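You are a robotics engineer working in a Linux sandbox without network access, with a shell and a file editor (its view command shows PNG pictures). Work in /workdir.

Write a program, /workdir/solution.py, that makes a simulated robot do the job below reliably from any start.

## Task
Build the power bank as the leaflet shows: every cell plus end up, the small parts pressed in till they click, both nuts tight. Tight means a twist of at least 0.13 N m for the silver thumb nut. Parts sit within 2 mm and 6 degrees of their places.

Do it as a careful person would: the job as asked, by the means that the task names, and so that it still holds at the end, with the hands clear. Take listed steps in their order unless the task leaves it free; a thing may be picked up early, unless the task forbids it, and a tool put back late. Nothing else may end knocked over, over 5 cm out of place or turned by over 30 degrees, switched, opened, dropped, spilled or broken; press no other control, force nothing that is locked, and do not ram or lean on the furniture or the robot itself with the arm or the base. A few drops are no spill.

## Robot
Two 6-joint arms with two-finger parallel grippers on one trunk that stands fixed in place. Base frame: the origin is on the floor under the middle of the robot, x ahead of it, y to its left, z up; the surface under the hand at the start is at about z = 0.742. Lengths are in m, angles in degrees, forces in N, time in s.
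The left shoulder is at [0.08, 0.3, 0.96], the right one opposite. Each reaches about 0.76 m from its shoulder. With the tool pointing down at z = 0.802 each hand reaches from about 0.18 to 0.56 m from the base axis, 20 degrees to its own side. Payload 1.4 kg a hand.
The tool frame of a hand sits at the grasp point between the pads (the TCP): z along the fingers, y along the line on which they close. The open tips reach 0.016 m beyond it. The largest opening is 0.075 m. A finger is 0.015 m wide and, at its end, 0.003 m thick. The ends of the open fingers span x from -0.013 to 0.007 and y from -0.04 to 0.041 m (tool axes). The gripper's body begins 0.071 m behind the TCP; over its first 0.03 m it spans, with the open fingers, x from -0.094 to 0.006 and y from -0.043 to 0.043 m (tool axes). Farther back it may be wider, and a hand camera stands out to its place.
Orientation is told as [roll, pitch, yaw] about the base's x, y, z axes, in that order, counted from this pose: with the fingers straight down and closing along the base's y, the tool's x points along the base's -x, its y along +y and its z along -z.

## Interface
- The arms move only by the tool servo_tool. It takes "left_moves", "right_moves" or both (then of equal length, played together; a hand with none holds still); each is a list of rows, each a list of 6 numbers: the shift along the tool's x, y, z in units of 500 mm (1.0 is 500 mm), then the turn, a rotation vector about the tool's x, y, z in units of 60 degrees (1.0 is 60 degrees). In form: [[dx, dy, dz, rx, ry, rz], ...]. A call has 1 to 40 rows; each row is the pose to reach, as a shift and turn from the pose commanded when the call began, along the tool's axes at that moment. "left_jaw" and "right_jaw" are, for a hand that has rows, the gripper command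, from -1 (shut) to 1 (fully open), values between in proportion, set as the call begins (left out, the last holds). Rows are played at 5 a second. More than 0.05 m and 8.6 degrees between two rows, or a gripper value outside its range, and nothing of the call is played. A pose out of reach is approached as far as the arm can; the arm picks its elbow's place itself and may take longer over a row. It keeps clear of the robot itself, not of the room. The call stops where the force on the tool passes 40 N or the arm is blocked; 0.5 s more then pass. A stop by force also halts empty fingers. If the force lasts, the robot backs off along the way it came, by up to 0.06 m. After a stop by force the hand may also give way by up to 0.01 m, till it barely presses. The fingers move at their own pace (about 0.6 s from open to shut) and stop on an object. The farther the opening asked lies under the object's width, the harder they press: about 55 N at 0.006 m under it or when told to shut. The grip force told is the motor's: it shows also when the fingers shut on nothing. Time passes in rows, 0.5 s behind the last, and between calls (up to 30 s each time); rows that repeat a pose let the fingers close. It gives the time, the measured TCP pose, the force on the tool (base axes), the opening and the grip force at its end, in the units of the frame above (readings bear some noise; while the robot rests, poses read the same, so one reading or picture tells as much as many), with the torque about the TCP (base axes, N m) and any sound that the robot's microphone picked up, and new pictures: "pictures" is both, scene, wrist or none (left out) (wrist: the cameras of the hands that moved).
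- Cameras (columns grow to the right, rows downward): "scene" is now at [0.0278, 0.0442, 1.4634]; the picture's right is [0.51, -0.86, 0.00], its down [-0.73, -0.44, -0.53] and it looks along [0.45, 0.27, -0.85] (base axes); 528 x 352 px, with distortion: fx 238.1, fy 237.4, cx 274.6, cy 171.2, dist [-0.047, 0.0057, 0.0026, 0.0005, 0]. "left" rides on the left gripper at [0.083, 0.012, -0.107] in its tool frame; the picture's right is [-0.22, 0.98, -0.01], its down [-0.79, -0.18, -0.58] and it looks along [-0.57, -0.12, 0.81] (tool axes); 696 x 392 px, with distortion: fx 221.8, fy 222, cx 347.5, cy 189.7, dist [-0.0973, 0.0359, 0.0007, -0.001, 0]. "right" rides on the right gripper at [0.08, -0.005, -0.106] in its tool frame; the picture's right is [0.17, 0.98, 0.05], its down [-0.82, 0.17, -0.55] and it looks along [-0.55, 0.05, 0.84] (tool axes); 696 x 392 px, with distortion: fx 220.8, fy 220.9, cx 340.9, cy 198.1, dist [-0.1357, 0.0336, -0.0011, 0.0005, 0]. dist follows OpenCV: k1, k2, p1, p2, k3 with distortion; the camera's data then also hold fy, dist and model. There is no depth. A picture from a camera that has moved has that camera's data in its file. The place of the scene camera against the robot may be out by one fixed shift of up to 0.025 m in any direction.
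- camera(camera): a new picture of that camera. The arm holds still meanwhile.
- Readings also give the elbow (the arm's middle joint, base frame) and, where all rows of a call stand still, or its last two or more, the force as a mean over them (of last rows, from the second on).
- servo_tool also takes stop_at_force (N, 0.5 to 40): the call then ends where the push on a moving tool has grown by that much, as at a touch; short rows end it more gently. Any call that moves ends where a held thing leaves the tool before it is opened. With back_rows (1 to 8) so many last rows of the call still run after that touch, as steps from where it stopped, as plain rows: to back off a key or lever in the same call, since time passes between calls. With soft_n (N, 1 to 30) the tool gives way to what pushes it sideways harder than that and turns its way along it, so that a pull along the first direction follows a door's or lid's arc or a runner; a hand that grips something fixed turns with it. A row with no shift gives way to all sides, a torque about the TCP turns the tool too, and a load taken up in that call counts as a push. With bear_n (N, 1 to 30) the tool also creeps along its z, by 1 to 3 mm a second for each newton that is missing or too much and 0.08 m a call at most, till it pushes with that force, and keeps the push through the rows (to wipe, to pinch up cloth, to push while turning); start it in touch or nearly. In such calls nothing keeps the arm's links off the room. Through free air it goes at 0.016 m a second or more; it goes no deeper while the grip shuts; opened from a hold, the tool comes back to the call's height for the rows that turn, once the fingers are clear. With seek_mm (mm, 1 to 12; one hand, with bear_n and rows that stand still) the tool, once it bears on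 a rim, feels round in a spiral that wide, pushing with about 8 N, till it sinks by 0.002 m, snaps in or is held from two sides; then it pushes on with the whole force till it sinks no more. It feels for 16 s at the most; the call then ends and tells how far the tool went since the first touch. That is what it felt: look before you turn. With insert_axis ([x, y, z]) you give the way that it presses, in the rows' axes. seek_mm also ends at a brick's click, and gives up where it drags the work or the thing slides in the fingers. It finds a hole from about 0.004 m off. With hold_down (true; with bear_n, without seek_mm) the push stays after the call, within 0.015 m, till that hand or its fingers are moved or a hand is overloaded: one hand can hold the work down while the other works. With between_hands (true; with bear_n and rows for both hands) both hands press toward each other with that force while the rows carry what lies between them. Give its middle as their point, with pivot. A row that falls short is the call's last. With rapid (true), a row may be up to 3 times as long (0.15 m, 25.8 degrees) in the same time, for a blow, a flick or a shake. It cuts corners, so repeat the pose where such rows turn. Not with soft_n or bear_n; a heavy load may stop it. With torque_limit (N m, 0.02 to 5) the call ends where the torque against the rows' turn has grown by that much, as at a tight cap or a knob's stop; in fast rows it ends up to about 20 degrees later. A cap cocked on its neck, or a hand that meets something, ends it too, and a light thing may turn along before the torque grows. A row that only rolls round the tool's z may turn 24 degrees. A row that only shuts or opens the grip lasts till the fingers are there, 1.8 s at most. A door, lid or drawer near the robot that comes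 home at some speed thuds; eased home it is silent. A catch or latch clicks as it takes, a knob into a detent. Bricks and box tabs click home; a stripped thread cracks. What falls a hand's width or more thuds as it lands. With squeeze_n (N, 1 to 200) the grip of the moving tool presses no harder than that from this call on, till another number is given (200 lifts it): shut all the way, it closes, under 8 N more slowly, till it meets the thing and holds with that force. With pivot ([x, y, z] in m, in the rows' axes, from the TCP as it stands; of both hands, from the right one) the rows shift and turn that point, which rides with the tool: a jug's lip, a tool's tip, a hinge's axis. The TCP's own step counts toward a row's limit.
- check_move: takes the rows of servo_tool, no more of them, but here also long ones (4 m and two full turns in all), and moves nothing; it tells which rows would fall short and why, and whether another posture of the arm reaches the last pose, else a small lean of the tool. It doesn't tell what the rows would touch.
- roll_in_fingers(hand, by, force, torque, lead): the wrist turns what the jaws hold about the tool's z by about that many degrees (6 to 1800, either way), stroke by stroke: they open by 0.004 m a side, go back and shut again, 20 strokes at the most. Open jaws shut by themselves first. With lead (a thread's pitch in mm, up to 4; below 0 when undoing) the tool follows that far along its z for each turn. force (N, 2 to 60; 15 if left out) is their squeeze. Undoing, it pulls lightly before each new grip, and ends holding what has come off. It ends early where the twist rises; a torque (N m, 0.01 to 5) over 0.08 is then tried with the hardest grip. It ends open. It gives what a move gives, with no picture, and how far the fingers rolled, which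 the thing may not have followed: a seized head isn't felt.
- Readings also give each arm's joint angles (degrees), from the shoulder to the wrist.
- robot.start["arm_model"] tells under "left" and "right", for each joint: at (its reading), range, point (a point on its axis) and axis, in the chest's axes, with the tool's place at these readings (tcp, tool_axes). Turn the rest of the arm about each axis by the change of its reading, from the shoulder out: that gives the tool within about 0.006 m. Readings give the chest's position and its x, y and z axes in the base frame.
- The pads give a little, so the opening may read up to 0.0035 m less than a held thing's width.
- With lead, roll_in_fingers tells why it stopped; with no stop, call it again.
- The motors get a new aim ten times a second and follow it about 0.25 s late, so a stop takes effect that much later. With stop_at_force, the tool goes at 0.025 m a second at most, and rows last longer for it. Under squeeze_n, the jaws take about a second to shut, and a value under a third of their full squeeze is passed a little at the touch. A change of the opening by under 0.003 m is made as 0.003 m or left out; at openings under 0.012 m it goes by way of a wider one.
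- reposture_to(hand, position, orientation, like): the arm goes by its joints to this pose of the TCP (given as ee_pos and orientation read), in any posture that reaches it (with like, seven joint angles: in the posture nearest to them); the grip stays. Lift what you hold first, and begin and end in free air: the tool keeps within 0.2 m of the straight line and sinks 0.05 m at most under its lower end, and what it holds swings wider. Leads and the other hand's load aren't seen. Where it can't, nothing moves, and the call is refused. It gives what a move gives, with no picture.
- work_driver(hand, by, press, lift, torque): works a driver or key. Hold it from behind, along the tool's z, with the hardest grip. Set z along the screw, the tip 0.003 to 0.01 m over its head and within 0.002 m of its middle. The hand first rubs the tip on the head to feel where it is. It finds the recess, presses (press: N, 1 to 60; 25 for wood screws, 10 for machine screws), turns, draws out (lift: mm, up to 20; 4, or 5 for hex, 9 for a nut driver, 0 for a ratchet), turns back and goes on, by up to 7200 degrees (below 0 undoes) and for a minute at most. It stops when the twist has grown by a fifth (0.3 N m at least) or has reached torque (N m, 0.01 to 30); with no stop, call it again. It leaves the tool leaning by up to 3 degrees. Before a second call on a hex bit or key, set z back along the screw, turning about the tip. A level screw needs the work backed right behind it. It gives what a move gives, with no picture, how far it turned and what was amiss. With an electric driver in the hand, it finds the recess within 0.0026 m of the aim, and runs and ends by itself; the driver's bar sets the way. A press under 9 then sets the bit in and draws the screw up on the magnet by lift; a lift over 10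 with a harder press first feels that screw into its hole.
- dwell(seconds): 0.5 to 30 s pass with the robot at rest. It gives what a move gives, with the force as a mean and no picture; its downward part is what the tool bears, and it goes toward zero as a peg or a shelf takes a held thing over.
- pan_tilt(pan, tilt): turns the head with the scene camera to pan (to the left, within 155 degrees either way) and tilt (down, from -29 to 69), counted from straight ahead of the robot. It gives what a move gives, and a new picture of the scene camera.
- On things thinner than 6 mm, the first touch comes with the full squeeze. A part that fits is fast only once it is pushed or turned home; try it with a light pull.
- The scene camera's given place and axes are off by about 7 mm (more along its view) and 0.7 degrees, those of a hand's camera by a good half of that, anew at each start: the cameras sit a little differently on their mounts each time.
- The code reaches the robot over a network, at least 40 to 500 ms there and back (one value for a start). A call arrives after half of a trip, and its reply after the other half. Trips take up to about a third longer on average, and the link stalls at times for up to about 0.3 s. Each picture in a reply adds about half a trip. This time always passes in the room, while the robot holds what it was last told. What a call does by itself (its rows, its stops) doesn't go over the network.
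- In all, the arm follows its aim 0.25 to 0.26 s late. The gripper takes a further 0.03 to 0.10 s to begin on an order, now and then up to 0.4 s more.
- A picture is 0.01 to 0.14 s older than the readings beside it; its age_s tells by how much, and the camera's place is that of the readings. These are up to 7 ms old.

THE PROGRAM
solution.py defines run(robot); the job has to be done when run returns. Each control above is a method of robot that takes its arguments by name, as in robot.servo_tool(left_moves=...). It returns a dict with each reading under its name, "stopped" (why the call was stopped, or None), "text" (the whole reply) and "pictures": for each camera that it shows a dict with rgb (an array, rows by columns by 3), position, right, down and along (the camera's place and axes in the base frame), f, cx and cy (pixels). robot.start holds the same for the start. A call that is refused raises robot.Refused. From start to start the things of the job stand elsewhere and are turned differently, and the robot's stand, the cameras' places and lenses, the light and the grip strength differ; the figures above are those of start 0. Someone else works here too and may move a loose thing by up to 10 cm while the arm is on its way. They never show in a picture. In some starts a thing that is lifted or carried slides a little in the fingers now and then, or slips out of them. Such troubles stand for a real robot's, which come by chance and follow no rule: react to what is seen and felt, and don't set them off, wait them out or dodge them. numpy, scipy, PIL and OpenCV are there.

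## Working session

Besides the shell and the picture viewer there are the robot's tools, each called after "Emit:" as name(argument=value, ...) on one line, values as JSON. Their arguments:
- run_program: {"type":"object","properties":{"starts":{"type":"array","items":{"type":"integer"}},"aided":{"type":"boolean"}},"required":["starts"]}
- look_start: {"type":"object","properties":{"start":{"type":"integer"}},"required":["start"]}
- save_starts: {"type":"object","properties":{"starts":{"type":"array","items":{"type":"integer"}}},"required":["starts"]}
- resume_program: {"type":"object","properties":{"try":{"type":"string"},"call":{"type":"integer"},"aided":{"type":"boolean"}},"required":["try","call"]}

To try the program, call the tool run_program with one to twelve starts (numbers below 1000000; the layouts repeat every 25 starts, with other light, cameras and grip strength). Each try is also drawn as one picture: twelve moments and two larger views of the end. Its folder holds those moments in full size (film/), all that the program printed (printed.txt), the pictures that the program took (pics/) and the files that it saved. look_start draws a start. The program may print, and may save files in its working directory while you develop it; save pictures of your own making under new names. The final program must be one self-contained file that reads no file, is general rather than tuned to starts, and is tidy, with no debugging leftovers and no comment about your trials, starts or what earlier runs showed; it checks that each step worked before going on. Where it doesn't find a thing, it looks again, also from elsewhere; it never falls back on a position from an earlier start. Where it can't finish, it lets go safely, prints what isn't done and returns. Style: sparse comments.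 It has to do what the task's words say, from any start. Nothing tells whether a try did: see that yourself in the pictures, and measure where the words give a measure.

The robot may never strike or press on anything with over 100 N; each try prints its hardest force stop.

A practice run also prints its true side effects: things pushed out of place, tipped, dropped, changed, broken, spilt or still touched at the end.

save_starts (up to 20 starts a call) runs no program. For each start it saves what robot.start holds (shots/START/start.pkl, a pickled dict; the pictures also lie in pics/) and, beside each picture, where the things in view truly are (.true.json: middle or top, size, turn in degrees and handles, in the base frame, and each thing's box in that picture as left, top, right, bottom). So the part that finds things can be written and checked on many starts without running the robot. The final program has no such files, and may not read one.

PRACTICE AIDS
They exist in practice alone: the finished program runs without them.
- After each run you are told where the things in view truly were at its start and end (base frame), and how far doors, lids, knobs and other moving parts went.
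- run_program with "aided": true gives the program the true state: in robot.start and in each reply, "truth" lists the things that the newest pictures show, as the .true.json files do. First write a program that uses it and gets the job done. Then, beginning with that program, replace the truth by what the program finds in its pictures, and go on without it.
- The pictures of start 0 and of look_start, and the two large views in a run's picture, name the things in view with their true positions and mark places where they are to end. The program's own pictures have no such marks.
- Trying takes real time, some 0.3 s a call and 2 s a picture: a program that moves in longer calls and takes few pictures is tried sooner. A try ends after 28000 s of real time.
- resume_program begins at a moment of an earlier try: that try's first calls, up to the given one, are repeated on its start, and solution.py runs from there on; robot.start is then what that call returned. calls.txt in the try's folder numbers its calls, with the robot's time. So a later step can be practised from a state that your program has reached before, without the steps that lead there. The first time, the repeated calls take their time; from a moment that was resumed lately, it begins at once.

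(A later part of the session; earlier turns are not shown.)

```bash
cd /workdir; wc -l src/*.py dev/*.py; cat src/00_geom.py src/02_calib.py src/05_shape.py
```

```text
   166 src/00_geom.py
    34 src/02_calib.py
   284 src/05_shape.py
   152 src/10_view.py
   214 src/20_map.py
   154 src/25_fit.py
   278 src/30_scene.py
   130 src/40_arm.py
   218 src/50_rig.py
   488 src/60_grasp.py
   267 src/70_job.py
    14 dev/an1.py
    11 dev/an2.py
    29 dev/an3.py
    17 dev/an4.py
    28 dev/an5.py
     7 dev/an6.py
    18 dev/an7.py
    11 dev/d.py
    31 dev/data.py
    11 dev/ed.py
   126 dev/env.py
    38 dev/fake.py
    80 dev/lib0.py
    16 dev/mk.py
    34 dev/plan.py
    17 dev/rec.py
    38 dev/refit.py
    66 dev/sfm.py
    62 dev/sfm2.py
    21 dev/st.py
    27 dev/survey_old.py
    16 dev/t1.py
    10 dev/t10.py
    18 dev/t11.py
    10 dev/t12.py
    15 dev/t2.py
     5 dev/t3.py
    22 dev/t4.py
    10 dev/t5.py
    24 dev/t6.py
    17 dev/t7.py
    41 dev/t8.py
     8 dev/t9.py
    27 dev/top.py
  3310 total
"""Builds the power bank with two arms, guided by the hand cameras."""
import collections
import contextlib
import functools
import heapq
import itertools

import cv2
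import numpy as np
import scipy.sparse as sparse
from scipy import linalg
from scipy.spatial import cKDTree
from scipy.spatial.transform import Rotation

cv2.setNumThreads(1)

MM = 0.001
DEG = np.pi / 180
UP = np.array([0.0, 0.0, 1.0])
TABLE_GUESS = 0.742
RANDOM = np.random.default_rng(0)


class Trouble(Exception):
    """A step did not work out."""


# ---------------------------------------------------------------- geometry

def rot(axis, angle):
    angle = np.asarray(angle, float)
    i, j = (axis + 1) % 3, (axis + 2) % 3
    R = np.zeros(angle.shape + (3, 3))
    R[..., axis, axis] = 1
    R[..., i, i] = R[..., j, j] = np.cos(angle)
    R[..., j, i] = np.sin(angle)
    R[..., i, j] = -np.sin(angle)
    return R


def pose(R=np.eye(3), p=(0, 0, 0)):
    R, p = np.asarray(R), np.asarray(p)
    T = np.zeros(np.broadcast_shapes(R.shape[:-2], p.shape[:-1]) + (4, 4))
    T[..., :3, :3], T[..., :3, 3], T[..., 3, 3] = R, p, 1
    return T


def shift(x=0.0, y=0.0, z=0.0):
    return pose(p=(x, y, z))


def spin(axis, angle):
    return pose(rot(axis, angle))


def inv(T):
    R = np.swapaxes(T[..., :3, :3], -1, -2)
    return pose(R, -(R @ T[..., :3, 3:])[..., 0])


def apply(T, points):
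    points = np.asarray(points, float)
    if T.ndim == 2:
        return points @ T[:3, :3].T + T[:3, 3]
    return points @ np.swapaxes(T[..., :3, :3], -1, -2) + T[..., None, :3, 3]


def nudge(d):
    return pose(cv2.Rodrigues(np.asarray(d[3:6], float))[0], d[:3])


def offset(A, B):
    """Shift and rotation vector that lead from pose A to pose B, in A's axes."""
    D = inv(A) @ B
    return np.r_[D[:3, 3], Rotation.from_matrix(D[:3, :3]).as_rotvec()]


def about(point, R):
    return pose(R, point - R @ point)


def skew(v):
    S = np.zeros(v.shape[:-1] + (3, 3))
    S[..., 2, 1], S[..., 0, 2], S[..., 1, 0] = v[..., 0], v[..., 1], v[..., 2]
    return S - np.swapaxes(S, -1, -2)


def norm(v):
    return np.sqrt((np.asarray(v) ** 2).sum(-1))


def unit(v):
    return v / (norm(v)[..., None] + 1e-12)


def wrap(angle, period=2 * np.pi):
    return (angle + period / 2) % period - period / 2


def heading(T):
    return np.arctan2(T[1, 0], T[0, 0])


def tool_axes(yaw, tilt, roll=0.0):
    """Fingers down, leaned by tilt away from the camera towards the direction yaw."""
    return rot(2, yaw) @ rot(0, roll) @ rot(1, np.pi - np.asarray(tilt))


# ---------------------------------------------------------------- arm kinematics

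UPPER, FORE, CRANK = 0.264, np.hypot(0.245, 0.06), np.arctan2(0.06, 0.245)
SHOULDER, WRIST = 0.02, 0.074
HAND = np.array([0.044, 0.0, 0.1663])


def chain(base, q):
    """Tool pose, and a point and the axis of every joint."""
    Z = rot(2, q[0])
    slopes = q[1], q[1] + q[2] - CRANK, q[1] + q[2] + q[3]
    points = [base, base + SHOULDER * Z[:, 0]]
    for length, slope in zip((UPPER, FORE, WRIST), slopes):
        points.append(points[-1] + length * (np.sin(slope) * Z[:, 0] + np.cos(slope) * UP))
    W = Z @ rot(1, slopes[2]) @ rot(0, q[4])
    R = W @ rot(2, q[5])
    axes = [UP, Z[:, 1], Z[:, 1], Z[:, 1], W[:, 0], W[:, 2]]
    return pose(R, points[-1] + R @ HAND), np.array(points + points[-1:]), np.array(axes)


def forward(base, q):
    return chain(base, q)[0]


def jacobian(base, q, point=None):
    T, points, axes = chain(base, q)
    return np.c_[np.cross(axes, (T[:3, 3] if point is None else point) - points), axes].T


def inverse(base, T):
    """Joint angles for tool poses; out of reach, the elbow is straight."""
    R = T[..., :3, :3]
    W = T[..., :3, 3] - R @ HAND - base
    q1 = np.arctan2(W[..., 1], W[..., 0])
    M = rot(2, -q1) @ R
    q5 = -np.arcsin(np.clip(M[..., 1, 2], -1, 1))
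    q6 = np.arctan2(M[..., 1, 0], M[..., 1, 1])
    slope = np.arctan2(M[..., 0, 2], M[..., 2, 2]) % (2 * np.pi)
    r = np.hypot(W[..., 0], W[..., 1]) - SHOULDER - WRIST * np.sin(slope)
    z = W[..., 2] - WRIST * np.cos(slope)
    c = (r * r + z * z - UPPER ** 2 - FORE ** 2) / (2 * UPPER * FORE)
    bend = np.arccos(np.clip(c, -1, 1))
    q2 = np.arctan2(r, z) - np.arctan2(FORE * np.sin(bend), UPPER + FORE * np.cos(bend))
    return np.stack([q1, q2, bend + CRANK, slope - q2 - bend - CRANK, q5, q6], -1)


def joint_room(q):
    low, high = DEG * np.array([[-100, -60, 22, -88, -88, -118], [100, 118, 154, 88, 88, 118]])
    return (np.minimum(q - low, high - q) * [1, 1, 0.5, 1, 1, 1]).min(-1)


def gravity_torque(base, q):
    T, P, axes = chain(base, q)
    centres = np.array([(P[1] + P[2]) / 2, (P[2] + P[3]) / 2, P[4], P[4] + 0.03 * axes[5],
                        apply(T, [-0.035, 0, -0.09])])
    weights = -9.81 * np.array([1.47, 0.98, 0.47, 0.4, 0.7]) * (np.arange(1, 6) >= np.arange(6)[:, None])
    levers = weights @ centres - weights.sum(1)[:, None] * P
    return (np.cross(levers, UP) * axes).sum(1)


class Calibration:
    """Where a hand and its camera truly are for given joint readings."""

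    PLAY = DEG * np.array([0.12, 0.05, 0.05, 0.08, 0.1, 0.1])
    FLOOR = np.diag(np.repeat([0.3 * MM, 0.04 * DEG], 3) ** 2)

    def __init__(self, base, mount):
        self.base, self.given_mount = base, mount
        # Per joint: offset, sag per newton metre, backlash. Then the camera's place on its bracket.
        self.prior = DEG * np.r_[np.zeros(6), 0, 0.05, 0.05, 0.2, 0.3, 0.3, np.zeros(3), 0.1, 0.08, 0.05, np.zeros(6)]
        self.spread = np.r_[DEG * np.r_[np.full(6, 3.0), np.repeat([0.03, 0.2], 3), np.repeat([0.01, 0.1], 3)],
                            np.repeat([3.5 * MM, 0.25 * DEG], 3)]
        self.values, self.cov = self.prior.copy(), np.diag(self.spread ** 2)
        self.last_lesson, self.white, self.stand = np.zeros(6), np.full(3, 150.0), np.eye(4)

    @property
    def mount(self):
        return self.given_mount @ nudge(self.values[18:])

    def causes(self, q):
        load = gravity_torque(self.base, q + self.values[:6])
        return np.c_[np.eye(6), np.diag(load), np.diag(np.tanh(load / [1, 1, 1, 0.05, 0.05, 0.02]))]

    def error(self, q):
        return self.causes(q) @ self.values[:18]

    def camera(self, q):
        """The camera's pose, its derivative by the values, and its scatter."""
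        true = q + self.error(q)
        T = forward(self.base, true) @ self.mount
        J = np.kron(np.eye(2), T[:3, :3].T) @ jacobian(self.base, true, T[:3, 3])
        return self.stand @ T, np.c_[J @ self.causes(q), np.eye(6)], (J * self.PLAY ** 2) @ J.T + self.FLOOR


# ---------------------------------------------------------------- shapes

def corners(low, high):
    return np.array(list(itertools.product(*zip(low, high))))


def compass(count):
    angles = np.arange(count) * 2 * np.pi / count
    return np.c_[np.cos(angles), np.sin(angles), 0 * angles]


FACES = np.r_[compass(16), [UP, -UP]]


class Shape:
    """Edges, coloured spots and solid blocks of a part, given in millimetres about its underside."""

    def __init__(self, name):
        self.name, self.scale = name, MM
        self.edges, self.spots, self.blocks = np.zeros((0, 8)), {}, np.zeros((0, 7))
        self.tags = []  # dev

    def rim(self, z, w, h=None, r=0.0, at=(0, 0), weight=1.0):
        """A level rectangle with rounded corners, or a circle where only w is given."""
        h, r = (w, w / 2) if h is None else (h, r)
        step = np.clip((w + h) / 30, 1.5, 3.5)
        for k in range(4):
            a, b = np.roll([w / 2 - r, h / 2 - r], k)
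            side, bend = ((np.arange(n) + 0.5) / max(n, 1) for n in (int(2 * b / step), round(r * np.pi / 2 / step)))
            angle, y = np.r_[0 * side, bend * np.pi / 2], np.r_[(2 * side - 1) * (b - 0.5), 0 * bend + b]
            out = np.c_[np.cos(angle), np.sin(angle), 0 * y] @ rot(2, k * np.pi / 2).T
            points = np.c_[0 * y + a, y, 0 * y] @ rot(2, k * np.pi / 2).T + r * out + (*at, z)
            self.edges = np.r_[self.edges, np.c_[points, np.cross(UP, out), 0 * y, 0 * y + weight]]
        self.tags += [("rim", z, w, h, *at)] * (len(self.edges) - len(self.tags))  # dev
        return self

    def line(self, a, b, radius=0.0, weight=1.0):
        """A straight edge, or both outlines of a rod."""
        a, b = np.array(a, float), np.array(b, float)
        count = int(np.clip(norm(b - a) / 1.5, 2, 16))
        points = a + (b - a) * ((np.arange(count) + 0.5) / count)[:, None]
        for side in {radius, -radius}:
            self.edges = np.r_[self.edges, np.c_[points, np.tile([*unit(b - a), side, weight], (count, 1))]]
        self.tags += [("line", *a.tolist(), *b.tolist(), radius)] * (len(self.edges) - len(self.tags))  # dev
        return self

    def solid(self, low, high, w, h=None, at=(0, 0)):
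        block = [*at, (low + high) / 2, w / 2, (h or w) / 2, (high - low) / 2, 0 if h else w / 2]
        self.blocks = np.r_[self.blocks, [block]]
        return self

    def block(self, low, high, w, h=None, at=(0, 0), weights=(1.0, 0.5, 0.5)):
        """A box or a cylinder; the weights tell how plain its top, sides and bottom are to see."""
        top, sides, bottom = weights
        self.solid(low, high, w, h, at).rim(high, w, h, at=at, weight=top).rim(low, w, h, at=at, weight=bottom)
        for x, y in at + (corners((-w, -h), (w, h)) / 2 if h else np.zeros((1, 2))):
            self.line((x, y, low), (x, y, high), 0 if h else w / 2, sides)
        return self

    def slab(self, low, high, w, h, at=(0, 0), weight=1.0):
        """A thin box that shows by its outline alone; a weight below zero counts on the far side only."""
        return self.solid(low, high, w, h, at).rim(high, w, h, at=at, weight=-weight).rim(low, w, h, at=at, weight=weight)

    def guides(self, low, high, w, h, length, wall, at=(0, 0)):
        for x, y in corners((-0.5, -0.5), (0.5, 0.5)):
            a, b, back = at[0] + x * (w + 1 + wall), at[1] + y * (h + 1 + wall), length - wall
            self.slab(low, high, length, wall, (a - back * x, b), 0.4).slab(low, high, wall, length, (a, b - back * y), 0.4)
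        return self

    def paint(self, colour, xs, ys, zs):
        self.spots[colour] = np.r_[self.spots.get(colour, np.zeros((0, 3))), list(itertools.product(xs, ys, zs))]
        return self

    @property
    def round(self):
        return bool(self.blocks[:, 6].all())

    def box(self):
        return np.array([(self.blocks[:, :3] - self.blocks[:, 3:6]).min(0), (self.blocks[:, :3] + self.blocks[:, 3:6]).max(0)])

    @property
    def lies(self):
        """The ways in which the shape can rest, the upright one first."""
        w, h, tall = self.box[1] - self.box[0]
        if self.name in ("rack", "top plate"):
            return [np.eye(3)]
        return ([np.eye(3)] + [rot(0, np.pi)] * int(tall < 50) + [rot(0, np.pi / 2)] * int(tall > h / 4 and self.name != "dome")
                + [rot(1, np.pi / 2)] * int(tall > w / 3 and not self.round))

    def bounds(self):
        return self.box * self.scale

    def balls(self):
        points = self.edges[self.edges[:, 6] == 0, :3] * self.scale
        return np.c_[points, 0 * points[:, 0]][::len(points) // 150 + 1]

    def planes(self, T):
        blocks = self.blocks * self.scale
        round_by = blocks[:, 6:] * (1 - abs(FACES).sum(1))
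        normals = FACES @ T[:3, :3].T
        depth = apply(T, blocks[:, :3]) @ normals.T + blocks[:, 3:6] @ abs(FACES).T + round_by
        return np.concatenate([np.broadcast_to(normals, depth.shape + (3,)), depth[..., None]], -1)

    def edges_seen(self, T, eye):
        local = apply(inv(T), eye)
        far_side = np.cross(self.edges[:, 3:6], local - self.edges[:, :3] * self.scale)[:, 2] > 0
        edges = self.edges[(self.edges[:, 7] > 0) | (self.edges[:, 7] < 0) & far_side]
        points, tangents = edges[:, :3] * self.scale, edges[:, 3:6]
        points = points + edges[:, 6:7] * self.scale * unit(np.cross(tangents, local - points))
        k = abs((unit(local - points) * tangents).sum(1)) < 0.97
        k &= ~hidden(eye, apply(T, points), self.planes(T) - [0, 0, 0, 0.3 * MM])
        return points[k], tangents[k], abs(edges[k, 7])

    def spots_seen(self, T, eye):
        """The spots of each colour, without those on faces that are turned away."""
        planes, seen = self.planes(T) - [0, 0, 0, 0.3 * MM], {}
        for colour, points in self.spots.items():
            world = apply(T, points * self.scale)
            seen[colour] = points[(self.distance(T, world) < -0.6 * MM) | ~hidden(eye, world, planes)] * self.scale
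        return {colour: points for colour, points in seen.items() if len(points)}

    def distance(self, T, points):
        blocks = self.blocks * self.scale
        d = abs(apply(inv(T), points)[..., None, :] - blocks[:, :3]) - blocks[:, 3:6]
        x, y = d[..., 0] + blocks[:, 6], d[..., 1] + blocks[:, 6]
        flat = np.hypot(np.maximum(x, 0), np.maximum(y, 0)) + np.minimum(np.maximum(x, y), 0) - blocks[:, 6]
        outside = np.hypot(np.maximum(flat, 0), np.maximum(d[..., 2], 0))
        return (outside + np.minimum(np.maximum(flat, d[..., 2]), 0)).min(-1)


STUDS = (-49.0, 0.0), (49.0, 0.0)
POCKETS = [(x, y) for y in (10.5, -10.5) for x in (-31.5, -10.5, 10.5, 31.5)]
BUTTON_AT, LAMP_AT, PORT_AT = (-26.0, 0.0), (-2.0, 0.0), (24.0, 0.0)
PARTS = {"pink cell": 4, "green cell": 4, "sleeve": 1, "contact plate": 1, "top plate": 1, "charge board": 1,
         "lamp chip": 1, "button": 1, "dome": 1, "port block": 1, "nut": 2}
ON_RISERS = "contact plate", "top plate", "charge board", "lamp chip"


def make_shapes():
    shapes = {name: Shape(name) for name in ("holder", "jig", "holder in jig", "rack", *PARTS)}
    for holder in shapes["holder"], shapes["holder in jig"]:
        holder.block(16.2, 22, 111, 48.6, weights=(1, 0, 0)).block(0, 16.2, 115.6, 54, weights=(0.3, 0.3, 0.7))
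        holder.line((-20, -27.5, 9.6), (20, -27.5, 9.6)).line((-20, -27.4, 15.8), (20, -27.4, 15.8))
        holder.paint("yellow", (-15, -5, 5, 15), [-27.5], [13]).paint("black", range(-42, 43, 21), (-19, 0, 19), [22])
        for at in POCKETS:
            holder.rim(22, 18.2, 18.2, 6.2, at)
        for at in STUDS:
            holder.block(22, 99, 4, at=at, weights=(0, 1, 0))
    for jig in shapes["jig"], shapes["holder in jig"]:
        jig.block(-6.7, -1, 164.6, 92, weights=(0.7, 0, 0.7))
        jig.paint("wood", (-74, 74), (-38, -12, 12, 38), [-1]).paint("wood", (-25, 0, 25), [-38], [-1])
        for side in (-1, 1):
            jig.solid(0, 7, 23, 10, (54.4 * side, -33)).solid(0, 7, 9, 40, (63.7 * side, -10))
    rack = shapes["rack"].solid(0, 17, 191, 90.5).rim(17, 191, 90.5, 5).rim(0, 191, 90.5, 5)
    rack.paint("wood", (-90, -50, 0, 50, 90), (-40, 0, 40), [17])
    for at in itertools.product((-75.6, -25.2, 25.2, 75.6), (-25.2, 25.2)):
        rack.rim(17, 19.6, 19.6, 7, at)
    for colour in ("pink", "green"):
        cell = shapes[colour + " cell"].block(0, 64, 18, weights=(0, 1, 1)).rim(65, 7.5).rim(64.8, 15.3)
        cell.paint(colour, [0], [0], range(8, 55, 6)).paint("white", (-4, 4), (-4, 4), [65])
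    plate = shapes["contact plate"].slab(0, 4, 106, 44.2).guides(4, 6, 70, 36, 8.4, 1.2).line((42.2, -21, 4), (42.2, 21, 4))
    plate.paint("yellow", (-42, -20, 0, 20, 36), (-18, 0, 18), [3]).paint("red", [48], (-17, -12, -7, 7, 12, 17), [4])
    for side, at in zip((-1, 1), STUDS):
        plate.rim(4, 5, at=at).rim(4, 80.5, 8.5, at=(0, 10.5 * side))
    board = shapes["charge board"].slab(1.3, 2.6, 69.8, 35.8).solid(0, 1.3, 60, 28)
    board.solid(2.6, 5.7, 6, 6, BUTTON_AT).rim(5.7, 6.2, 6.2, at=BUTTON_AT)
    board.paint("black", (-6, 2), (-4, 4), [3]).paint("black", (21, 27), (-10, 0, 10), [3])
    board.paint("blue", (-32, -17), (-10, 10), [2.8]).paint("blue", (-12, -2, 8), (-15.5, 15.5), [2.8])
    for at, size in (LAMP_AT, np.array([18, 18])), (PORT_AT, np.array([16.3, 30.2])):
        board.rim(3, *size, at=at).guides(2.6, 4.6, *size, 6.4, 2, at)
        board.paint("white", *(at + (size / 2 + 1.4) * [[-1], [1]]).T, [4.6])
    chip = shapes["lamp chip"].block(0, 5, 18, 18, weights=(1, 0.2, 0.4)).rim(5.6, 13.7)
    chip.paint("yellow", (-3, 0, 3), (-3, 0, 3), [5.5]).paint("white", (-5, 5), (-5, 5), [0])
    port = shapes["port block"].block(0, 14.8, 16, 29.8)
    port.paint("white", (-5, 0, 5), (-12.5, 0, 12.5), [15]).paint("white", (-4, 4), (-10, 0, 10), [0])
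    port.paint("dim", (-3.5, 0, 3.5), (-7, 7), [15]).paint("white", [0], (-2, 0, 2), [12])
    for y in (-7.1, 7.1):
        port.rim(15.2, 12.6, 5.6, at=(0, y))
    sleeve = shapes["sleeve"].rim(70, 116, 54).rim(70, 112, 49.6, weight=0.5).rim(0, 116, 54)
    for x, y in corners((-57.6, -26.6), (57.6, 26.6)):
        sleeve.line((x, y, 0), (x, y, 70))
    for side in (-1, 1):
        sleeve.solid(0, 70, 114, 2, (0, 26 * side)).solid(0, 70, 2, 52, (57 * side, 0))
    sleeve.paint("teal", (-50, -17, 17, 50), (-26, 26), (10, 35, 60))
    top = shapes["top plate"].block(0, 6, 116.1, 54.1, weights=(1, 0, 1))
    top.rim(6, 7.5, at=BUTTON_AT).rim(6, 20.3, at=LAMP_AT).rim(6, 19.2, 33.4, at=PORT_AT)
    top.paint("black", (-52, -38, -24, 40, 52), (-21, -10, 10, 21), [4])
    for at in STUDS:
        top.rim(6, 4.8, at=at)
    nut = shapes["nut"].block(3, 12.5, 19.8, weights=(1, 0.3, 0.3)).block(0, 3, 12, weights=(0, 0.2, 1))
    nut.rim(13, 4.7, weight=2).rim(0, 4.7, weight=2)
    nut.paint("white", (-4.5, 4.5), (-4.5, 4.5), (3, 12.5)).paint("dim", [0], [0], (0, 13))
    button = shapes["button"].block(6, 14, 12.3, weights=(1, 1, 0.7)).block(0, 6, 7.2, weights=(0, 1, 1))
    button.paint("red", (-3, 0, 3), (-3, 0, 3), [10])
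    dome = shapes["dome"].block(6, 13.2, 25.8, weights=(1, 0.3, 0.5)).block(0, 6, 19.4, weights=(0, 0.3, 0.3))
    dome.solid(13.2, 18, 12).paint("white", (-6, 0, 6), (-6, 0, 6), [12])
    return shapes


class Thing:
    def __init__(self, shape, T, rating=1.0):
        self.shape, self.T, self.cov, self.rating = shape, T, None, rating

    def __repr__(self):
        return self.shape.name

    @property
    def middle(self):
        return apply(self.T, np.add(*self.shape.bounds()) / 2)

    @property
    def upright(self):
        return self.T[2, 2] > 0.9

    @property
    def radius(self):
        return norm(np.subtract(*self.shape.bounds())) / 2

    def doubt(self, flat, height, tilt, turn):
        """Sets how far the pose may be off, in millimetres and degrees about the vertical."""
        R = np.kron(np.eye(2), self.T[:3, :3])
        self.cov = R.T @ np.diag(np.r_[MM * np.array([flat, flat, height]), DEG * np.array([tilt, tilt, turn])] ** 2) @ R
        return self


# Sections through a finger along the tool's z: z, back x, front x, thickness.
FINGER = MM * np.array([[14.2, -6.5, 6.5, 3], [0, -20, 6.5, 5], [-21, -40, 6.5, 10], [-31, -50, 6.5, 13],
                        [-44, -70, 6.5, 17], [-52, -92, 6.5, 19], [-72, -92, 6.5, 20]])
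PALM = MM * np.array([[[-96, -45, -105], [8, 45, -70]], [[-75, -45, -72], [-10, 45, -60]],
                      [[-80, -36, -200], [-8, 36, -105]]])


def hand_hulls(gap):
    """The palm and the fingers as six-sided solids, each given by its corners."""
    hulls = [corners(*box)[[0, 2, 4, 6, 1, 3, 5, 7]] for box in PALM]
    for side in (-1, 1):
        rings = [corners((back, side * gap / 2, z), (front, side * (gap / 2 + thick), z))[::2]
                 for z, back, front, thick in FINGER]
        hulls += [np.r_[a, b] for a, b in zip(rings, rings[1:])]
    return np.array(hulls)


def cover(hull, spacing, radius):
    """Balls spread over the faces of a six-sided solid."""
    grid = hull.reshape(2, 2, 2, 3)
    for _ in range(3):
        grid = np.linspace(*grid, int(norm(grid[1] - grid[0]).max() / spacing) + 2, axis=2)
    outer = np.ones(grid.shape[:3], bool)
    outer[1:-1, 1:-1, 1:-1] = False
    return np.c_[grid[outer], np.full(outer.sum(), radius)]


CAMERA_BALLS = cover(corners((-0.021, -0.021, -0.03), (0.021, 0.021, 0)), 15 * MM, 6 * MM)


@functools.lru_cache
def gripper_balls(gap):
    spacings = MM * np.array([20, 20, 25] + 2 * [4, 7, 12, 14, 16, 18])
    balls = [cover(hull, spacing, 0.4 * spacing - 1.6 * MM) for hull, spacing in zip(hand_hulls(gap), spacings)]
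    return np.concatenate(balls + [[(0.02, 0, -0.135, 0.03), (0.06, 0, -0.135, 0.03)]])


def moved(T, balls):
    return np.c_[apply(T, balls[:, :3]), balls[:, 3]]


def hull_planes(hulls):
    a, b, c = hulls[:, [[0, 4, 0, 2, 0, 1], [1, 5, 1, 3, 2, 3], [2, 6, 4, 6, 4, 5]]].swapaxes(0, 1)
    normals = unit(np.cross(b - a, c - a))
    normals *= np.sign(((a - hulls.mean(1, keepdims=True)) * normals).sum(-1, keepdims=True))
    return np.tile(np.concatenate([normals, (normals * a).sum(-1, keepdims=True)], -1), (1, 3, 1))


def hidden(eye, points, planes):
    """Which points lie behind one of the convex solids."""
    if not len(planes):
        return np.zeros(len(points), bool)
    inside = planes[..., 3] - np.einsum("nk,spk->nsp", points, planes[..., :3], optimize=True)
    slope = inside - (planes[..., 3] - planes[..., :3] @ eye)
    cut = inside / np.where(slope == 0, 1e-12, slope)
    return (np.where(slope < 0, cut, 0).max(-1) < np.minimum(np.where(slope < 0, 1, cut).min(-1), 1)).any(-1)
```

```bash
cd /workdir; cat src/70_job.py
```

```text
# ---------------------------------------------------------------- the job

# A part, what it goes on and where, the height and play of each mouth on its way in, and where it is let go (mm).
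Step = collections.namedtuple("Step", "name base at z mouths release")
STEPS = [
    *(Step("pink cell", "holder", at, 4, [(66, 2.2), (18, 0.8)], 11) for at in POCKETS[:4]),
    *(Step("green cell", "holder", at, 4, [(66, 2.2), (18, 0.8)], 11) for at in POCKETS[4:]),
    Step("contact plate", "holder", (0, 0), 69.8, [(30, 1.2)], 1),
    Step("charge board", "contact plate", (0, 0), 4.8, [(1.2, 0.5)], 1),
    Step("lamp chip", "charge board", LAMP_AT, 3, [(1.6, 0.5)], 1),
    Step("port block", "charge board", PORT_AT, 3, [(1.6, 0.5)], 1),
    Step("sleeve", "holder", (0, 0), 16.2, [(84, 3), (58, 2), (6, 0.5)], 0.5),
    Step("top plate", "holder", (0, 0), 86.2, [(13, 0.5)], 1),
    *(Step("nut", "top plate", at, 6, [(7, 0.4)], 6) for at in STUDS),
    Step("button", "top plate", BUTTON_AT, 0, [(6, 0.3)], 1),
    Step("dome", "top plate", LAMP_AT, 0, [(6, 0.4)], 1),
]
SNAPS = "charge board", "lamp chip", "port block", "button", "dome"


class Seat:
    def __init__(self, step, scene):
        self.name, self.base, self.clicked, self.pressed = step.name, scene.named(step.base)[0], False, False
        scale = self.base.shape.scale
        self.T, self.mouths, self.release = shift(*scale * np.array([*step.at, step.z])), scale * np.array(step.mouths), scale * step.release
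        self.hover = self.mouths[0, 0] + 8 * MM

    def at(self, height=0.0):
        return self.base.T @ shift(z=height) @ self.T

    def nearest(self, thing):
        """The one of the seat's equal poses that is turned most like the thing."""
        return min(alike(thing.shape, self.at()), key=lambda T: norm(offset(T, thing.T)[3:]))

    def miss(self, thing):
        """How far the thing lies beside and over its seat, and how far it is turned."""
        d = offset(self.nearest(thing), thing.T)
        return norm(d[:2]), d[2], norm(d[3:5 if thing.shape.round else 6])

    def holds(self, thing):
        beside, over, turned = self.miss(thing)
        return beside < 2 * MM and turned < 5 * DEG and -3 * MM < over < self.mouths[-1, 0] + 2 * MM


class Builder(Handler):
    """Follows the leaflet, and looks after each step at what has come of it."""

    def take_stock(self):
        for arm in self.arms:
            arm.play([arm.aim_for(arm.rest)], gap=0.02)
        centre = self.work_centre()
        for aside in 0, 0.12, -0.12:
            with contextlib.suppress(Trouble):
                scene = Scene(self.survey(centre + [0, aside, 0], Arm.picture))
                mosaic = Mosaic(scene.views, *scene.AREA)
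                scene.find_holder(mosaic)
                self.scene = scene
                break
        else:
            raise Trouble("the cell holder is not to be seen")
        found = scene.find_parts(mosaic) + scene.find_parts(mosaic, any_lie=True)
        scene.map_table(mosaic)
        scene.views = []
        self.unsure = [thing for thing in found if thing.shape.name in PARTS
                       and (thing.shape.name == "nut" or not thing.upright or thing.rating < (0.4 if thing.radius < 0.025 else 0.3))]

    def views_of(self, points, count, skip=(), **options):
        views = []
        for k in range(count):
            nearest = sorted(self.arms, key=lambda arm: norm(arm.base - points.mean(0)) + 0.15 * (arm.view in views[k - 1:]))
            arm = next((arm for arm in nearest if self.watch(arm, points, [view.eye for view in views], skip=skip, **options)), None)
            views += [self.look(arm)] if arm else []
        return views

    def review(self, thing):
        """Looks closely at a thing from several sides, to see that it is there and how it lies."""
        views = self.views_of(apply(thing.T, corners(*thing.shape.bounds())) + 2 * MM * UP, 3, [thing], slopes=(35, 65))
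        self.unsure.remove(thing)
        if views:
            found = self.scene.identify(self.scene.refine(thing, views), views)
            thing.T, thing.rating = found.T, found.rating
            trace("review", thing, thing.middle / MM, round(thing.T[2, 2]), round(thing.rating, 2))
            if thing.rating < 0.27:
                self.lose(thing, "was not what it seemed")

    def seek(self):
        """Looks for the missing parts, first about the place where one was last seen, then all over the table."""
        scene = self.scene
        if self.last_seen is not None:
            spot = np.array([*self.last_seen[:2], scene.level + 0.02])
            views = self.views_of(spot + np.r_[0.11 * compass(10), 0.05 * compass(6)], 4, slopes=(55, 80), near=0.22)
            area, self.last_seen = (spot[:2] - 0.2, spot[:2] + 0.2), None
        else:
            for arm in sorted(self.arms, key=lambda arm: -arm.tool[2, 3]):
                self.park(arm)
            views, area = self.survey(scene.holder.middle + RANDOM.uniform(-0.1, 0.1, 3), self.look), scene.AREA
        if views:
            mosaic = Mosaic(views, *area)
            self.unsure += scene.find_parts(mosaic, least=0.4) + scene.find_parts(mosaic, any_lie=True)
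            scene.note_clutter(scene.clutter.data)

    def fetch(self, seat):
        """Picks up a part for the seat, or else does what is needed to get at one."""
        task, things = (seat.at(), seat.release, seat.hover), self.scene.loose(seat.name)
        plans = [self.choose_grasp(thing, *task) if thing.upright else Plan(np.inf, thing, None, None, None) for thing in things]
        for plan in sorted(plans, key=lambda plan: plan.cost):
            thing = plan.thing
            trace("plan", thing, thing.middle / MM, plan.arm and plan.arm.side, round(plan.cost, 1), plan.arm and round(np.arccos(-plan.grasp.T[2, 2]) / DEG))
            if plan.cost > 9:
                stopover = self.choose_stopover(thing, task) if thing.upright else self.choose_turn(thing)
                if stopover.cost < plan.cost + 3:
                    return self.shunt(stopover)
            if plan.arm:
                seat.T = inv(seat.base.T) @ plan.goal
                return self.pick(plan)
        self.setbacks += 1
        far = min(norm((thing.middle - arm.base)[:2]) for arm in self.arms) > 0.58 and self.setbacks < 3
        for remedy in (self.draw_near, self.clear_around)[::1 if far else -1]:
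            if remedy(thing):
                return None
        raise Trouble(f"no hand can take the {seat.name}")

    def draw_near(self, thing):
        self.unsure.append(thing)
        return self.coax(thing)

    def clear_around(self, thing):
        """Moves a loose part that keeps the hands from the thing, and tells whether there was one."""
        things = self.scene.things
        for other in sorted(set(self.scene.loose()) - {thing}, key=lambda other: other.shape.distance(other.T, thing.middle))[:4]:
            things.remove(other)
            freed = self.choose_grasp(thing, thing.T, MM, MM).arm
            things.append(other)
            plan = freed and (self.choose_stopover(other) if other.upright else self.choose_turn(other))
            if plan and plan.arm:
                self.shunt(plan)
                return True
        return False

    def shunt(self, plan):
        trace("shunt", plan.thing, plan.arm.side, round(plan.cost, 1), plan.goal[:3, 3] / MM, round(plan.goal[2, 2], 2))
        turned = not plan.thing.upright
        self.pick(plan)
        self.set_down(plan.arm, plan.goal)
        if turned:
            self.unsure.append(plan.thing)

    def insert(self, arm, seat):
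        """Takes the held part into its seat, and tells whether it went in."""
        thing = arm.held
        self.look(arm)
        if not self.can_hold(arm, seat.at(seat.release), -2.5 * MM):
            return False
        if seat.miss(thing)[0] > 4 * MM:
            self.travel(arm, arm.joints(seat.at(seat.hover) @ inv(arm.grip)))
        edges = thing.shape.balls()[::len(thing.shape.balls()) // 24, :3]
        eye = self.look(arm).eye
        self.watch(self.other(arm), np.r_[apply(thing.T, edges), apply(seat.at(seat.mouths[-1, 0]), edges[::2])], [eye], skip=[thing])
        arm.heard = ""
        for (mouth, play), depth in zip(seat.mouths, [*seat.mouths[1:, 0] + 6 * MM, seat.release]):
            if thing.shape.name == "nut":
                return any(self.start_nut(arm, seat, mouth) for _ in range(8))
            if seat.miss(thing)[1] > mouth - 3 * MM and not any(self.enter(arm, seat, mouth, play) for _ in range(8)):
                return False
            self.sink(arm, seat, depth)
            self.look(arm)
        if seat.name in SNAPS:
            seat.clicked = arm.clicked or self.push(arm, thing.middle, gap=0, squeeze_n=50)
        elif seat.miss(thing)[1] > seat.release + 1.5 * MM:
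            self.push(arm, thing.middle, (5, 10), gap=0, squeeze_n=50)
        return True

    def inspect(self, thing, seat):
        """Finds the part in or on its seat, with both cameras."""
        views, before = [self.look(arm) for arm in self.arms], seat.base.T
        fit([seat.base.doubt(0.7, 0.1, 0.01, 0.7)], views, self.scene.things)
        self.scene.move_stack(seat.base, before)
        trials, others = [], [other for other in self.scene.things if other is not thing]
        for T in seat.nearest(thing), thing.T:
            trials.append(Thing(thing.shape, T).doubt(0.7, 1.5, 1, 1))
            trials[-1].rating = search(trials[-1], views, others) * 0.95 ** len(trials)
        best = max(trials, key=merit)
        fit([best], views, others)
        thing.T, thing.rating = best.T, best.rating
        trace("  inspect", thing, offset(seat.nearest(thing), thing.T) / np.repeat([MM, DEG], 3), round(thing.rating, 2), round(best.agreement, 2))
        if thing.rating < 0.18 and not seat.clicked:
            self.lose(thing, "is not to be seen in its place")

    def finish(self, thing, seat):
        """Drives a part that lies in its seat home, and tells whether it is fast there."""
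        over = seat.miss(thing)[1]
        if seat.name == "nut":
            self.screw(thing, seat, np.clip(over, 0, 5 * MM))
            return True
        if seat.clicked if seat.name in SNAPS else over < 1.5 * MM:
            return True
        if (seat.name in SNAPS or thing.shape.round) and not seat.pressed:
            seat.pressed = True
            seat.clicked = self.press(thing, UP * (3 * MM if seat.name == "charge board" else thing.shape.bounds()[1, 2]))
            self.inspect(thing, seat)
        else:
            self.setbacks += 1
            self.fetch(seat)
        return False

    def advance(self, seat):
        """Does the next thing that the step needs, and returns the part once it is home."""
        arm = next((arm for arm in self.arms if arm.held), None)
        seated = next(filter(seat.holds, self.scene.loose(seat.name)), None)
        if arm:
            thing, seat.pressed = arm.held, False
            if thing.shape.name == seat.name and self.insert(arm, seat):
                self.look(arm)
                self.let_go(arm)
                self.inspect(thing, seat)
                return seat.clicked and thing
            self.setbacks += 1
            self.set_aside(arm)
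        elif self.unsure:
            self.review(self.unsure[0])
        elif self.last_seen is not None or not self.scene.loose(seat.name):
            self.seek()
        elif seated:
            return self.finish(seated, seat) and seated
        else:
            self.fetch(seat)
        return None

    def carry_out(self, step):
        seat, self.setbacks, reason = Seat(step, self.scene), 0, f"the {step.name} does not go home"
        for _ in range(40):
            try:
                thing = self.advance(seat)
            except (Trouble, self.robot.Refused) as trouble:
                trace("TROUBLE", trouble)
                thing, reason, self.setbacks = None, str(trouble), self.setbacks + 1
            if thing:
                thing.T = seat.nearest(thing)
                self.scene.stack.append(thing)
                return
            if self.setbacks > 9:
                break
        raise Trouble(reason)

    def withdraw(self):
        for arm in sorted(self.arms, key=lambda arm: not arm.held) * 2 if self.scene else []:
            with contextlib.suppress(Trouble, self.robot.Refused):
                if arm.held:
                    self.set_aside(arm)
                if norm(arm.q - arm.rest) > 10 * DEG:
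                    self.park(arm)


def run(robot):
    builder, steps = Builder(robot), list(STEPS)
    try:
        builder.take_stock()
        while steps:
            builder.carry_out(steps[0])
            steps.pop(0)
        print("The power bank is built.")
    except (Trouble, robot.Refused) as trouble:
        print(f"Stopped: {trouble}. Not done: {', '.join(step.name for step in steps)}.")
    finally:
        builder.withdraw()
```

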